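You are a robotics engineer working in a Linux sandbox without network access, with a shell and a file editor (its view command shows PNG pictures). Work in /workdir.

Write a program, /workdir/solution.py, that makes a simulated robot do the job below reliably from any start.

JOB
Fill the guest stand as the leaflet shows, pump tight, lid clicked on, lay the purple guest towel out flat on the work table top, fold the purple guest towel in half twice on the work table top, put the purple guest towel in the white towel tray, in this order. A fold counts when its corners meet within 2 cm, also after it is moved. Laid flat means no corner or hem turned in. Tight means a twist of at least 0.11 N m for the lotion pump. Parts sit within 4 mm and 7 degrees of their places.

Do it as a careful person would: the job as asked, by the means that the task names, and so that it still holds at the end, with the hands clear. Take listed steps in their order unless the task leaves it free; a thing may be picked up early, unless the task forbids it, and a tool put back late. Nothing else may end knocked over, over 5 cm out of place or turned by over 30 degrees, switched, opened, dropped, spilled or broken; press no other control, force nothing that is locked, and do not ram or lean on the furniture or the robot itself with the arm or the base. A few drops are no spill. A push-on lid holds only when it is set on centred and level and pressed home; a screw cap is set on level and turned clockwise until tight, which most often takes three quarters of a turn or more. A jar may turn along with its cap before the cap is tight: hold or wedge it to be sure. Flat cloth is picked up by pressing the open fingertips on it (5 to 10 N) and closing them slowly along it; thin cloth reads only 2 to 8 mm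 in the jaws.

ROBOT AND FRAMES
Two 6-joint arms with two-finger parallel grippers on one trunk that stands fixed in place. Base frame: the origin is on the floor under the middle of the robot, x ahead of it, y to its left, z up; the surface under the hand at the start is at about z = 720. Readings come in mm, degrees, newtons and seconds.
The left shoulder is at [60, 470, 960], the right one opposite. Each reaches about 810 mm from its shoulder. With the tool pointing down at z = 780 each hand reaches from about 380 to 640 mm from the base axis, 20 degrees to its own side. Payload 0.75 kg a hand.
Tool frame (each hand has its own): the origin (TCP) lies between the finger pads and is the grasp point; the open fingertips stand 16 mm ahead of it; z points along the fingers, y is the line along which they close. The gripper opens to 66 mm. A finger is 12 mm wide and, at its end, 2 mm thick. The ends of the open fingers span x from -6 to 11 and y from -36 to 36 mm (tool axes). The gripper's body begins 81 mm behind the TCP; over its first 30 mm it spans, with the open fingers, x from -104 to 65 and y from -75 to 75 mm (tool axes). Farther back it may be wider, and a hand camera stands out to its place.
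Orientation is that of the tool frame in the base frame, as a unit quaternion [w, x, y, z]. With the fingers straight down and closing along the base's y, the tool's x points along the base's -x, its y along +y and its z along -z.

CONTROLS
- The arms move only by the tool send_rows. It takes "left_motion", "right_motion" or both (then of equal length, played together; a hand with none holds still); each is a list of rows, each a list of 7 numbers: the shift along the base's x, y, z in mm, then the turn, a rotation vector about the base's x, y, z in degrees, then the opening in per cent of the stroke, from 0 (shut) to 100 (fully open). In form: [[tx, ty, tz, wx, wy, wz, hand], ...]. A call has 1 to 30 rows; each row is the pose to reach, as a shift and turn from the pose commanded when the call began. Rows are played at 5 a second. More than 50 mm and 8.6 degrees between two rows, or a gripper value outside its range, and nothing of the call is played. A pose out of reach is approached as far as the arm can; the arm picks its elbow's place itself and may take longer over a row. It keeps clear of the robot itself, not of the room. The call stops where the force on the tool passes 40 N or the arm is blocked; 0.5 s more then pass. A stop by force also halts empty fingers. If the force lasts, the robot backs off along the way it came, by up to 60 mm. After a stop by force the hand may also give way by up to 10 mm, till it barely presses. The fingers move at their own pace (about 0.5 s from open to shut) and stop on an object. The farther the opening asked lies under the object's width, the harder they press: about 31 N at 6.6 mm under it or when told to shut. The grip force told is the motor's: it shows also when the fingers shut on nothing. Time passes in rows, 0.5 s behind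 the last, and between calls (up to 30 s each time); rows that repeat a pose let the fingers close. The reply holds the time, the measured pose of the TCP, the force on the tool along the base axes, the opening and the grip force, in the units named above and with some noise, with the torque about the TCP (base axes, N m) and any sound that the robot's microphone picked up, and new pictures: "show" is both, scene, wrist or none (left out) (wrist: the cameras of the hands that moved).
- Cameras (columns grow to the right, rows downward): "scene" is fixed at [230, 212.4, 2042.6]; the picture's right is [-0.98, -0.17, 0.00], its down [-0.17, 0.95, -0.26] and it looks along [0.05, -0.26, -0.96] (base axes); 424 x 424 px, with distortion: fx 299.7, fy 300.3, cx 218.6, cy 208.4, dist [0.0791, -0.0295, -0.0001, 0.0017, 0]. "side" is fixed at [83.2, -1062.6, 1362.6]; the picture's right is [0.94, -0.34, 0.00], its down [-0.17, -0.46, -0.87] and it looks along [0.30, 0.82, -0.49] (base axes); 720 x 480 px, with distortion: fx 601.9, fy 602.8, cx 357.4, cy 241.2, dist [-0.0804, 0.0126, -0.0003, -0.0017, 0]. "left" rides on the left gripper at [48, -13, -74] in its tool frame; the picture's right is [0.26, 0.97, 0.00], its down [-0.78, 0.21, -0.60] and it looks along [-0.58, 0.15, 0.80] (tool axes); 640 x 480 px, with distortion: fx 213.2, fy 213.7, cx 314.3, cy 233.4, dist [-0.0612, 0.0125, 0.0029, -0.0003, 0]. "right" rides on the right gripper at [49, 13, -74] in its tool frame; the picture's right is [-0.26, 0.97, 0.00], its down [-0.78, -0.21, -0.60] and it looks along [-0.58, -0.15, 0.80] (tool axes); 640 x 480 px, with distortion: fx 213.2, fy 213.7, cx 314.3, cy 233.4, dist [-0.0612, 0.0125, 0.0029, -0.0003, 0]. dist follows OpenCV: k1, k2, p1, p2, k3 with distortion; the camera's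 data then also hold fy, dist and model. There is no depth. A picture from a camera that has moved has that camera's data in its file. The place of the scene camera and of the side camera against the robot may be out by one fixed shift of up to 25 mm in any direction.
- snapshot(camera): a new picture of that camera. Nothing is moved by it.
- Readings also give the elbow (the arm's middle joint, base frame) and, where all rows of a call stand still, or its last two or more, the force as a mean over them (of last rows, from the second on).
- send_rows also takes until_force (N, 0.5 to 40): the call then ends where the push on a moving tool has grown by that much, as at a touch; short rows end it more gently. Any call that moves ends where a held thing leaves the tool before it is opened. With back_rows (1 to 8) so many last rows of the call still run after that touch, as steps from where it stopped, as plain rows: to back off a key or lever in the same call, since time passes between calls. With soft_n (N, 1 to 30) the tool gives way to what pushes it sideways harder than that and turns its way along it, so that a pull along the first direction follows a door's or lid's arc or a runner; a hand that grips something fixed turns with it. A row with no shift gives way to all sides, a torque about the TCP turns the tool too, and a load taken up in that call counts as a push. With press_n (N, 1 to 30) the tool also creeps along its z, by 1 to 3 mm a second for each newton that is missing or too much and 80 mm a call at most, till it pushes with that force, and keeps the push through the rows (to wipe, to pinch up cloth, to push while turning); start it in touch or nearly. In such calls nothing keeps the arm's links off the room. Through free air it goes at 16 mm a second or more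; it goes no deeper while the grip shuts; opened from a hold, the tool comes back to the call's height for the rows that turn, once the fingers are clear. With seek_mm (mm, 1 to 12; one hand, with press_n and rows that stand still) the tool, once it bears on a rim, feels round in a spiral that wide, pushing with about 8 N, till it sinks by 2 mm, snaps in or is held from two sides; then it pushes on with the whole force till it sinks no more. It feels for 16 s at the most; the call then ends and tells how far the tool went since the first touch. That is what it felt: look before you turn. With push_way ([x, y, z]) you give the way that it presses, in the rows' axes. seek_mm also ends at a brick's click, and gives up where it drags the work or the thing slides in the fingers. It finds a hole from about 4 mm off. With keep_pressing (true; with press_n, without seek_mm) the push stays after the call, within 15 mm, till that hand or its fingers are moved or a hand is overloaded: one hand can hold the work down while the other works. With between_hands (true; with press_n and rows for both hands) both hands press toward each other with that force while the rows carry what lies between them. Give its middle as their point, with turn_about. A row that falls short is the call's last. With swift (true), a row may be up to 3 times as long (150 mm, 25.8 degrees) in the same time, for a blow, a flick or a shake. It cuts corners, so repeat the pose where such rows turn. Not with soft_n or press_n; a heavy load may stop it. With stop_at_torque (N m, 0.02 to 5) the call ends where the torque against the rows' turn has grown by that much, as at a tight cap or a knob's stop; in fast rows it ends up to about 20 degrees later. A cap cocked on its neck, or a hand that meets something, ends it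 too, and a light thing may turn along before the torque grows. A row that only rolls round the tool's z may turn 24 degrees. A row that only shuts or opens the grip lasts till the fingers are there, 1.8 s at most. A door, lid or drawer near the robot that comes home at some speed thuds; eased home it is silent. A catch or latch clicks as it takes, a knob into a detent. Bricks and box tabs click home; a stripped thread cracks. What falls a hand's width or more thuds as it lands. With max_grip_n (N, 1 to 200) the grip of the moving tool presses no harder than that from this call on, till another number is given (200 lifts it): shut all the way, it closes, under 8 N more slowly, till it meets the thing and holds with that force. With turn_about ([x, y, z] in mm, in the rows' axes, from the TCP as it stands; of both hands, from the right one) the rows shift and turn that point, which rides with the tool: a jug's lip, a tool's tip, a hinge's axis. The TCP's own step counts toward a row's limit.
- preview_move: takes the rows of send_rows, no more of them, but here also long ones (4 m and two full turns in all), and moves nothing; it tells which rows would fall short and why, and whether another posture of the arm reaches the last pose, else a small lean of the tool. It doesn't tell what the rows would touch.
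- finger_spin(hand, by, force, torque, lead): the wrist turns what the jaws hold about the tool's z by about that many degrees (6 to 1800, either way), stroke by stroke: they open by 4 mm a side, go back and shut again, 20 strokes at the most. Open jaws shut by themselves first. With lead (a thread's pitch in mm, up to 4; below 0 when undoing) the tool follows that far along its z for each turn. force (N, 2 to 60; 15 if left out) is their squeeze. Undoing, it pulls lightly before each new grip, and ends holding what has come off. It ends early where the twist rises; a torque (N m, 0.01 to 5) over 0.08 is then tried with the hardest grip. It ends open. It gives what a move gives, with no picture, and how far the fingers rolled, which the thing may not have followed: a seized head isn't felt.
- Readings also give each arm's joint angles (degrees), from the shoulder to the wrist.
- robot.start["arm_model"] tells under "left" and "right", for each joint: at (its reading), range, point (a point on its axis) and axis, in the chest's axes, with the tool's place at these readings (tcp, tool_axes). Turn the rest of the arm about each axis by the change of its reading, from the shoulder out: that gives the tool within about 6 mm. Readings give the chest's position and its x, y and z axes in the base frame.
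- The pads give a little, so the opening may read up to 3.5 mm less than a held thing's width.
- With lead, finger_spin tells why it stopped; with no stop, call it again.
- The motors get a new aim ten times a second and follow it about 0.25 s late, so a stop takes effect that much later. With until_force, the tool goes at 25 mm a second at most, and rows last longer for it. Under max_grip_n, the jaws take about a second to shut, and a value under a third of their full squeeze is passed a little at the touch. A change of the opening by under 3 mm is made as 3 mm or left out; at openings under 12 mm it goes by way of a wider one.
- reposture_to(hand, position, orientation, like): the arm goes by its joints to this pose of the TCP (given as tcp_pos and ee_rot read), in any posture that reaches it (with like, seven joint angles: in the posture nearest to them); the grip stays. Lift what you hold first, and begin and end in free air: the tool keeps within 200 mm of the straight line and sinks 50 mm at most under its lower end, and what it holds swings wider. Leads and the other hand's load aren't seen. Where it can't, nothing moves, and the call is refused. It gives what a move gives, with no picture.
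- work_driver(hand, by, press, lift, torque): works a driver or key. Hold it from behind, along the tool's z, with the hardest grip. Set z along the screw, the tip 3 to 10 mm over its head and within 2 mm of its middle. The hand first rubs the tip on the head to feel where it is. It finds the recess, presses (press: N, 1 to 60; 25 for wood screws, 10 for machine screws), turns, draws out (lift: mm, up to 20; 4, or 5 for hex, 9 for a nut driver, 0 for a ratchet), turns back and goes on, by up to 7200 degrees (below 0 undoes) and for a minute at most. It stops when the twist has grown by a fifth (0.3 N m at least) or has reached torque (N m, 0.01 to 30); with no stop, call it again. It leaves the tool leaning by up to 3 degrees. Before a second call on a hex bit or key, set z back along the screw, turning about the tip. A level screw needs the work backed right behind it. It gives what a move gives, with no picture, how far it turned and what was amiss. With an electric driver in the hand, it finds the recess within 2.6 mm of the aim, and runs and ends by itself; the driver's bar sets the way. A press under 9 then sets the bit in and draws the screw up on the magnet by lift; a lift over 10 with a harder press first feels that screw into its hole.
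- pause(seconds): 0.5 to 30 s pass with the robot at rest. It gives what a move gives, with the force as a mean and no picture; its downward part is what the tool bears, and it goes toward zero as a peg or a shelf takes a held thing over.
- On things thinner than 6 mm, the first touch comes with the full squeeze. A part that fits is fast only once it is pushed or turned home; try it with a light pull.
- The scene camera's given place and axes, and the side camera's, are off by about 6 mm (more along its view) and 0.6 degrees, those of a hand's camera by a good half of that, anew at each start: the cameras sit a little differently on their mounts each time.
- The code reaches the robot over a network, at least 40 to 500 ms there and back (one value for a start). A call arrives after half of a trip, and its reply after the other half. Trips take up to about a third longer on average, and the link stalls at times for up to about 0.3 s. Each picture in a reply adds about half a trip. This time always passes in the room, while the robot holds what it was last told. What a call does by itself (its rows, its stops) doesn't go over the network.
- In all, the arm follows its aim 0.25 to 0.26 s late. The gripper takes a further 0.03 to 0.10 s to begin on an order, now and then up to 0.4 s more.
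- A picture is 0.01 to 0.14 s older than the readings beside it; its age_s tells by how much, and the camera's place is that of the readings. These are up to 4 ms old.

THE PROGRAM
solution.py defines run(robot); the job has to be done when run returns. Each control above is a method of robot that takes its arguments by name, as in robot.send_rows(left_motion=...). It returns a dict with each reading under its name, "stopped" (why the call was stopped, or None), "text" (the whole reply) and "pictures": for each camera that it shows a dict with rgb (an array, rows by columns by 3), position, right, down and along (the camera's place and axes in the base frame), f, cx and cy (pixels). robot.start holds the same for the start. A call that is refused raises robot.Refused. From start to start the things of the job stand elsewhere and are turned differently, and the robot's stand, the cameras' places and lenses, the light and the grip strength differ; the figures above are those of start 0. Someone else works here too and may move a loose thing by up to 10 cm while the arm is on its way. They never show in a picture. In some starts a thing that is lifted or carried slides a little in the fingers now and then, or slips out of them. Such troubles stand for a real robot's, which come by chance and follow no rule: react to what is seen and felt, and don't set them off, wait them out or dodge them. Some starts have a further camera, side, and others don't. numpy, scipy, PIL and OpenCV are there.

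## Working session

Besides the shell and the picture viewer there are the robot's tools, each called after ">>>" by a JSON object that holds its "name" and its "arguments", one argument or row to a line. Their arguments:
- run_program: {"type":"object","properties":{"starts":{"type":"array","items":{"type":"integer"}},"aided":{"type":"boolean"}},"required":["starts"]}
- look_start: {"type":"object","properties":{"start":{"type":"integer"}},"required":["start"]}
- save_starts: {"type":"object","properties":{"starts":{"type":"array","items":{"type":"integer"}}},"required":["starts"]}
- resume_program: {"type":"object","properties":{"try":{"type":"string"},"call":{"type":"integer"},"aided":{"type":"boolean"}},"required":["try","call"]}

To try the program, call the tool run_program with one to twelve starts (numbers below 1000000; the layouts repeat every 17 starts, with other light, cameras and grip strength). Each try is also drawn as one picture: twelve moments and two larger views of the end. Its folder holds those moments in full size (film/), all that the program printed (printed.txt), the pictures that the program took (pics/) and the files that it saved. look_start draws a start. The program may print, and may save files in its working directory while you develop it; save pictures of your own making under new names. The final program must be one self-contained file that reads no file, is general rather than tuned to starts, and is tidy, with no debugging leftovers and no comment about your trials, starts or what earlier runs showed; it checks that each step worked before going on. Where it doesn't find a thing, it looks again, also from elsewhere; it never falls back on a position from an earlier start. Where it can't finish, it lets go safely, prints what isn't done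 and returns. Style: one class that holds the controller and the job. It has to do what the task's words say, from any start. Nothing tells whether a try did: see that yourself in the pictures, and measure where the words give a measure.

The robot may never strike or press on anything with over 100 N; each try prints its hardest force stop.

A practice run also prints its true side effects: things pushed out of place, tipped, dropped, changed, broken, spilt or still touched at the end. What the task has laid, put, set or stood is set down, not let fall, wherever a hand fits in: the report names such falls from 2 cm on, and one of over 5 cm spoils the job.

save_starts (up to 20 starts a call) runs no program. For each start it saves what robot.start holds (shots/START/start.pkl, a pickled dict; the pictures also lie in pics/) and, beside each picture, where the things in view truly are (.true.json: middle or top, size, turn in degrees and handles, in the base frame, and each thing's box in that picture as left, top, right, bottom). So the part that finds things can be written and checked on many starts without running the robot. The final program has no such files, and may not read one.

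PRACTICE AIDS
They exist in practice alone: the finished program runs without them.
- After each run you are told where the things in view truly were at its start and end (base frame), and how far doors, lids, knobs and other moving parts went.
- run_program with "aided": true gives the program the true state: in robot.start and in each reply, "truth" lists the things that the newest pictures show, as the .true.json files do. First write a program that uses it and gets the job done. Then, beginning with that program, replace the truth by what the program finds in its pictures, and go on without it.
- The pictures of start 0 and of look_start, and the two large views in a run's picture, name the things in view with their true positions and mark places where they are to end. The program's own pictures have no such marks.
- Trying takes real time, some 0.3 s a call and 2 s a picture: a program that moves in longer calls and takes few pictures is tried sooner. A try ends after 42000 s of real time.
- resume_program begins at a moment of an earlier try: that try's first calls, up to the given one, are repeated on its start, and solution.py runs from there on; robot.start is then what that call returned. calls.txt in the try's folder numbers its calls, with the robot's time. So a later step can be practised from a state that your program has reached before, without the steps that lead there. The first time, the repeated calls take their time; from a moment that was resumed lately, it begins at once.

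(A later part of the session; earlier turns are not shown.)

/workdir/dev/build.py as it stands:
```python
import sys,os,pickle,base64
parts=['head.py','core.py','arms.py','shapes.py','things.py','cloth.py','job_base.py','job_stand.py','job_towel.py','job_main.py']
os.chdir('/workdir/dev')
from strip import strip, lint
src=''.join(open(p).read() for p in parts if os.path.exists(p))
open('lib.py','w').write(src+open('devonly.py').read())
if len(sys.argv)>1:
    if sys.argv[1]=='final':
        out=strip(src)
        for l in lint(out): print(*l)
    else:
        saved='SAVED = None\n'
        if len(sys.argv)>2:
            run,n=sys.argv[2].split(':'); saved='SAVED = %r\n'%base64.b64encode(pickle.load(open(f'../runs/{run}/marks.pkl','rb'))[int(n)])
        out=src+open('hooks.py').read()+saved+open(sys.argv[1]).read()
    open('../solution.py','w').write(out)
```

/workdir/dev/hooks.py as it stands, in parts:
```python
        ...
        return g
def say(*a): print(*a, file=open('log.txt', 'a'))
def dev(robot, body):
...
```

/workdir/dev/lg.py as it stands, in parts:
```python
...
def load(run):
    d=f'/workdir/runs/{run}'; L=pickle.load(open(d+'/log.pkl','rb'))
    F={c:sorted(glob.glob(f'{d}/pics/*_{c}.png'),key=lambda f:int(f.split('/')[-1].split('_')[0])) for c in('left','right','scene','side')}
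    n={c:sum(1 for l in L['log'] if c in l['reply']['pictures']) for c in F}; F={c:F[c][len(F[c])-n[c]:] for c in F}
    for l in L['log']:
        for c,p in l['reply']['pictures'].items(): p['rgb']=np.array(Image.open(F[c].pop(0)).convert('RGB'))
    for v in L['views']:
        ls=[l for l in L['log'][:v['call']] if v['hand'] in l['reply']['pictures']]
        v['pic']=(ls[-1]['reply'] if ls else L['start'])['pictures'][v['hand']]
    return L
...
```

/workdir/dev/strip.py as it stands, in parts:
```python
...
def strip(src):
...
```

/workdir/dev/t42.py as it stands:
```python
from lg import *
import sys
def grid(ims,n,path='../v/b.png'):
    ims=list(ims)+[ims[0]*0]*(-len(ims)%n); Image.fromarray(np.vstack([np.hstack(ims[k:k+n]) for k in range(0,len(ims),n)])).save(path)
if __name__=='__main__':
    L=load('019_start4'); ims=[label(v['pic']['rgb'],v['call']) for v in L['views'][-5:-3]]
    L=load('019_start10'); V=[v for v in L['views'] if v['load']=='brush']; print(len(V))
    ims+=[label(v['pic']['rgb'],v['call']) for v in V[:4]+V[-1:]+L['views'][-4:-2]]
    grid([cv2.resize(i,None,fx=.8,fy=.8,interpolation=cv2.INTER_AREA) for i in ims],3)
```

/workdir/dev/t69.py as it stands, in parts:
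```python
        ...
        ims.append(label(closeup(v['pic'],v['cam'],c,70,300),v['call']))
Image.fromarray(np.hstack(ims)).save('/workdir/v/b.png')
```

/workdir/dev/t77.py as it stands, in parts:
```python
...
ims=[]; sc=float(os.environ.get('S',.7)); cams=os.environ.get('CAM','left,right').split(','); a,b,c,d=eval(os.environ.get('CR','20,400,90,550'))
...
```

```bash
cd /workdir
ls runs/060_start200 runs/060_start200/pics | head -80; sed -n 1,60p runs/060_start200/calls.txt | cut -c1-200
```

```text
runs/060_start200:
calls.txt
film
film.png
pics
printed.txt
solution.py

runs/060_start200/pics:
000_left.json
000_left.png
000_right.json
000_right.png
000_scene.json
000_scene.png
000_side.json
000_side.png
002_right.json
002_right.png
004_right.json
004_right.png
005_right.json
005_right.png
007_right.json
007_right.png
012_right.json
012_right.png
014_right.json
014_right.png
015_right.json
015_right.png
016_right.json
016_right.png
017_right.json
017_right.png
019_right.json
019_right.png
020_right.json
020_right.png
026_right.json
026_right.png
028_right.json
028_right.png
029_right.json
029_right.png
038_right.json
038_right.png
039_right.json
039_right.png
041_right.json
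041_right.png
042_right.json
042_right.png
043_right.json
043_right.png
044_right.json
044_right.png
046_right.json
046_right.png
052_right.json
052_right.png
054_right.json
054_right.png
055_right.json
055_right.png
058_right.json
058_right.png
060_right.json
060_right.png
061_right.json
061_right.png
063_right.json
063_right.png
064_right.json
064_right.png
066_right.json
066_right.png
068_right.json
068_right.png
070_right.json
1 4.3 s send_rows
2 7.3 s send_rows
3 10.3 s send_rows
4 13.1 s send_rows
5 15.2 s send_rows
6 18.2 s send_rows
7 19.6 s send_rows
8 21.8 s send_rows
9 25.7 s send_rows
10 27.6 s send_rows
11 29.0 s send_rows
12 30.4 s send_rows
13 31.8 s send_rows
14 33.1 s send_rows
15 34.5 s send_rows
16 36.6 s send_rows
17 38.4 s send_rows
18 39.6 s send_rows
19 41.6 s send_rows
20 43.6 s send_rows
21 46.9 s send_rows
22 49.1 s send_rows
23 50.9 s send_rows
24 54.3 s send_rows
25 55.6 s send_rows
26 57.1 s send_rows
27 60.6 s send_rows
28 65.3 s send_rows
29 67.1 s send_rows
30 68.5 s send_rows
31 69.8 s send_rows
32 71.4 s send_rows
33 72.8 s send_rows
34 74.2 s send_rows
35 76.3 s send_rows
36 78.3 s send_rows
37 79.6 s send_rows
38 81.8 s send_rows
39 84.0 s send_rows
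40 87.4 s send_rows
41 91.1 s send_rows
42 93.1 s send_rows
43 96.5 s send_rows
44 99.2 s send_rows
45 102.8 s send_rows
46 105.5 s send_rows
47 109.2 s send_rows
48 111.4 s send_rows
49 113.4 s send_rows
50 116.8 s send_rows
51 119.6 s send_rows
52 124.6 s send_rows
53 126.6 s send_rows
54 130.5 s send_rows
55 133.2 s send_rows
56 136.7 s send_rows
57 139.5 s send_rows
58 143.0 s send_rows
59 148.9 s send_rows
60 150.9 s send_rows
```

```bash
cd /workdir/dev && cat t77.py; cat > pv.py <<'EOF'
import sys,glob,cv2,numpy as np
# pv.py run:calls [cols] [scale]
run,calls=sys.argv[1].split(':'); cols=int(sys.argv[2]) if len(sys.argv)>2 else 3; sc=float(sys.argv[3]) if len(sys.argv)>3 else 1.0
crop=[int(x) for x in sys.argv[4].split(',')] if len(sys.argv)>4 else [100,40,540,440]
d=glob.glob(f'/workdir/runs/{run}')[0]; ims=[]
for c in calls.split(','):
    for f in sorted(glob.glob(f'{d}/pics/{int(c):03d}_*.png')):
        im=cv2.imread(f)[crop[1]:crop[3],crop[0]:crop[2]]; im=cv2.resize(im,None,fx=sc,fy=sc,interpolation=cv2.INTER_CUBIC); cv2.putText(im,f.split('/')[-1][:-4],(5,18),0,0.6,(0,0,255),2); ims.append(im)
while len(ims)%cols: ims.append(ims[0]*0)
cv2.imwrite('/workdir/v/b.png',np.vstack([np.hstack(ims[i:i+cols]) for i in range(0,len(ims),cols)]))
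EOF
python pv.py 060_start200:26,28,29,38,39,41,42,43,44 3 1.1
```

```text
# wrist pictures: run:calls ... (crop around the fingers)
from t42 import *
import os
ims=[]; sc=float(os.environ.get('S',.7)); cams=os.environ.get('CAM','left,right').split(','); a,b,c,d=eval(os.environ.get('CR','20,400,90,550'))
for x in sys.argv[1:]:
    run,cs=x.split(':'); L=load(run)
    for k in map(int,cs.split(',')):
        for cam,p in L['log'][k-1]['reply']['pictures'].items():
            if cam in cams: ims.append(label(cv2.resize(p['rgb'][a:b,c:d],None,fx=sc,fy=sc,interpolation=cv2.INTER_AREA),f'{run[9:]}:{k} {cam}'))
    del L
print(len(ims)); grid(ims,int(os.environ.get('W',4)))
```

View /workdir/v/b.png

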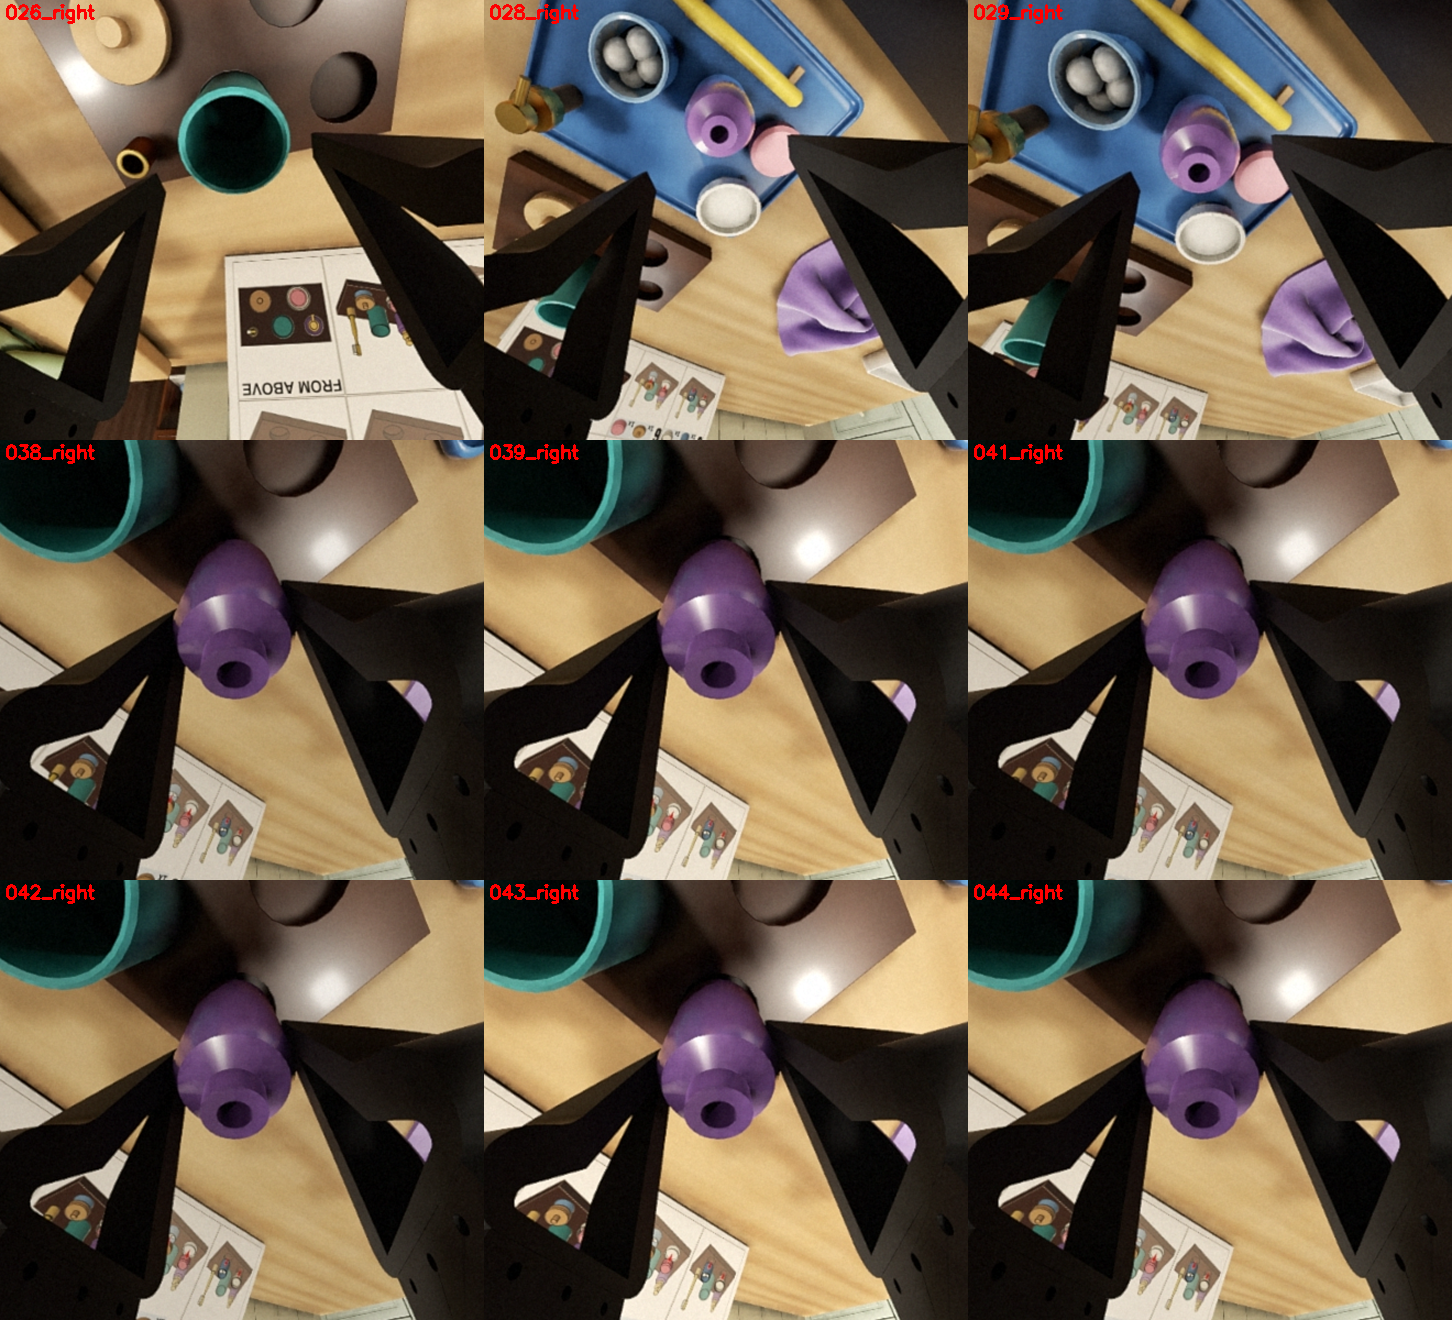

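```bash
cd /workdir/dev && python pv.py 060_start200:44,46,52,54,55,58 3 0.8 0,0,640,480
```

```text
(no output)
```

View /workdir/v/b.png

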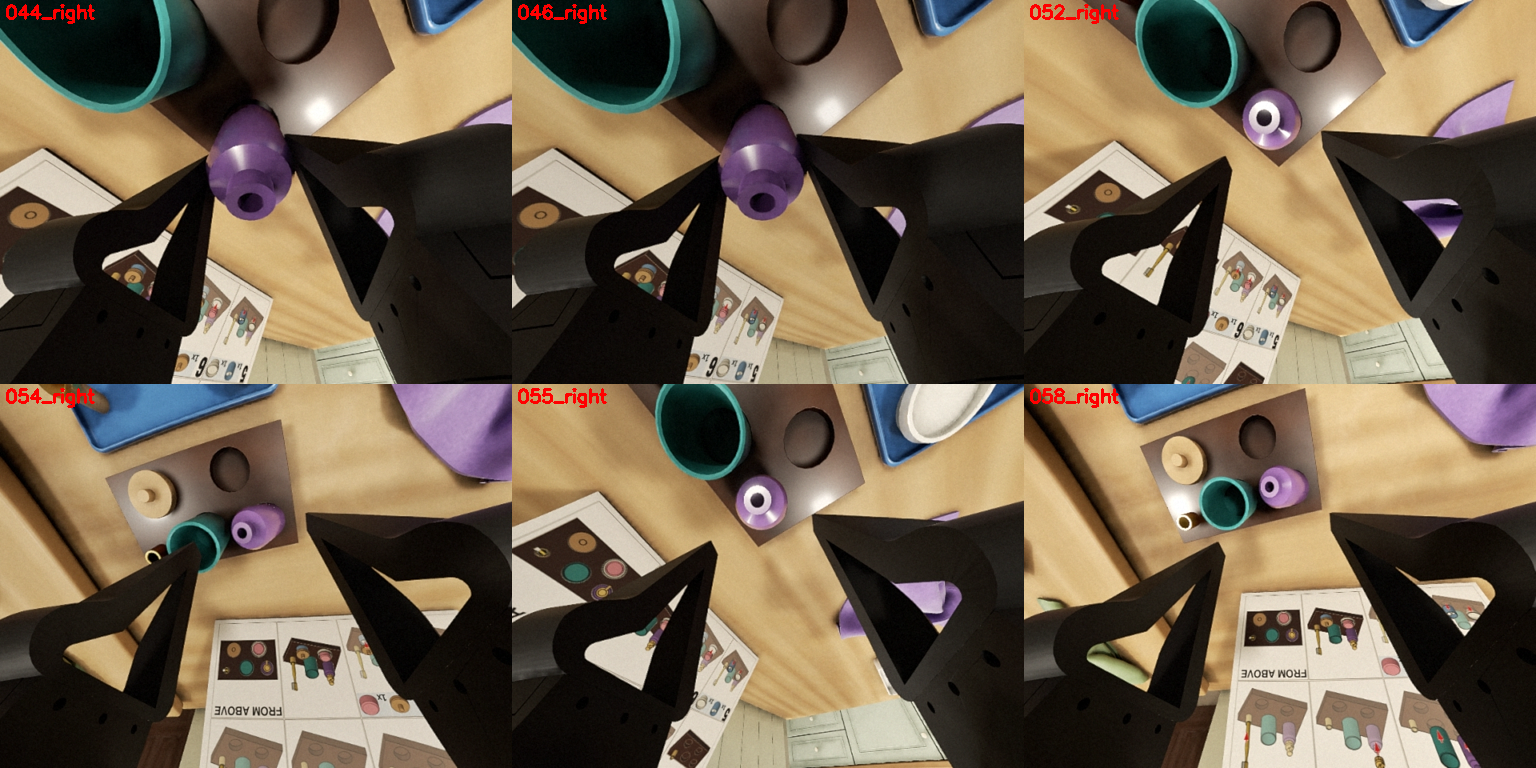

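```bash
cd /workdir/dev && cat e26.py ss.py && python - <<'EOF'
s=open('hooks.py').read()
if '_print' not in s:
    s=s.replace("def say(*a): print(*a, file=open('log.txt', 'a'))","_print = print\ndef print(*a, **k):\n    if not str(a[0]).startswith('Done after'): _print(*a, **k)\ndef say(*a): _print(*a, file=open('log.txt', 'a'))")
    open('hooks.py','w').write(s)
EOF
python build.py e26.py
```

```text
class Cap(Exception): pass
def body(J, L):
    call = J.call
    def capped(*a, **k):
        if J.reply['time'] > 900: raise Cap()
        return call(*a, **k)
    def towel(): print('STAND DONE'); raise Cap()
    J.call, J.find_towel_tray = capped, towel
    global mark
    old = mark
    def mark(J, L):
        kept = {k: J.__dict__.pop(k) for k in ('call', 'find_towel_tray')}; n = old(J, L); J.__dict__.update(kept); return n
    try: J.work()
    except Cap: pass
def run(robot): dev(robot, body)
import sys,re,glob
# compact stand summary
for d in sorted(glob.glob('../runs/%s_*'%sys.argv[1])):
    out=[]; t0=None
    for l in open(d+'/log.txt').read().split('\n'):
        w=l.split() or ['']
        if w[0]=='==':
            if 'towel' in l: out.append('| towel'+w[-2]+w[-1][:-2]); break
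            out.append('| '+(w[3] if w[2]=='the' else w[1])+w[-2]+w[-1][:-2])
        elif w[0]=='lowered': out.append('%.0f'%float(w[1]))
        elif w[0]=='seated': out[-1]+='!'
        elif w[0]=='sought': out.append('seek'+''.join(w[1:2]))
        elif w[0]=='head': out.append('H')
        elif w[0]=='turn': out[-1]+='T' if w[-1]=='True' or float(w[-2])>.16 else 't'
        elif w[0]=='lid': out.append('P'+w[1]+('snap' if 'heard' in l else ''))
        elif w[0]=='gap': out.append('G')
        elif w[0]=='check' and w[1]=='again': out.append('AGAIN'+w[-1])
        elif w[0]=='STOP' and 'torque' not in l: out.append('STOP'+w[1]+':'+(re.search(r'\(row \d+: ([^;(]*)',l) or re.search(r'\): ([^;]*)',l) or re.search('()',l)).group(1)[:28])
        elif w[0]=='NOTE' or 'Error' in w[0]: out.append(l[:70])
    print(d.split('_')[-1],' '.join(out))
    for l in open(d+'/log.txt'):
        if l.startswith('STAND'): print('   ',re.sub(r"[.']0?| +(?= )|tilt 0 ",'',l.strip()))
```

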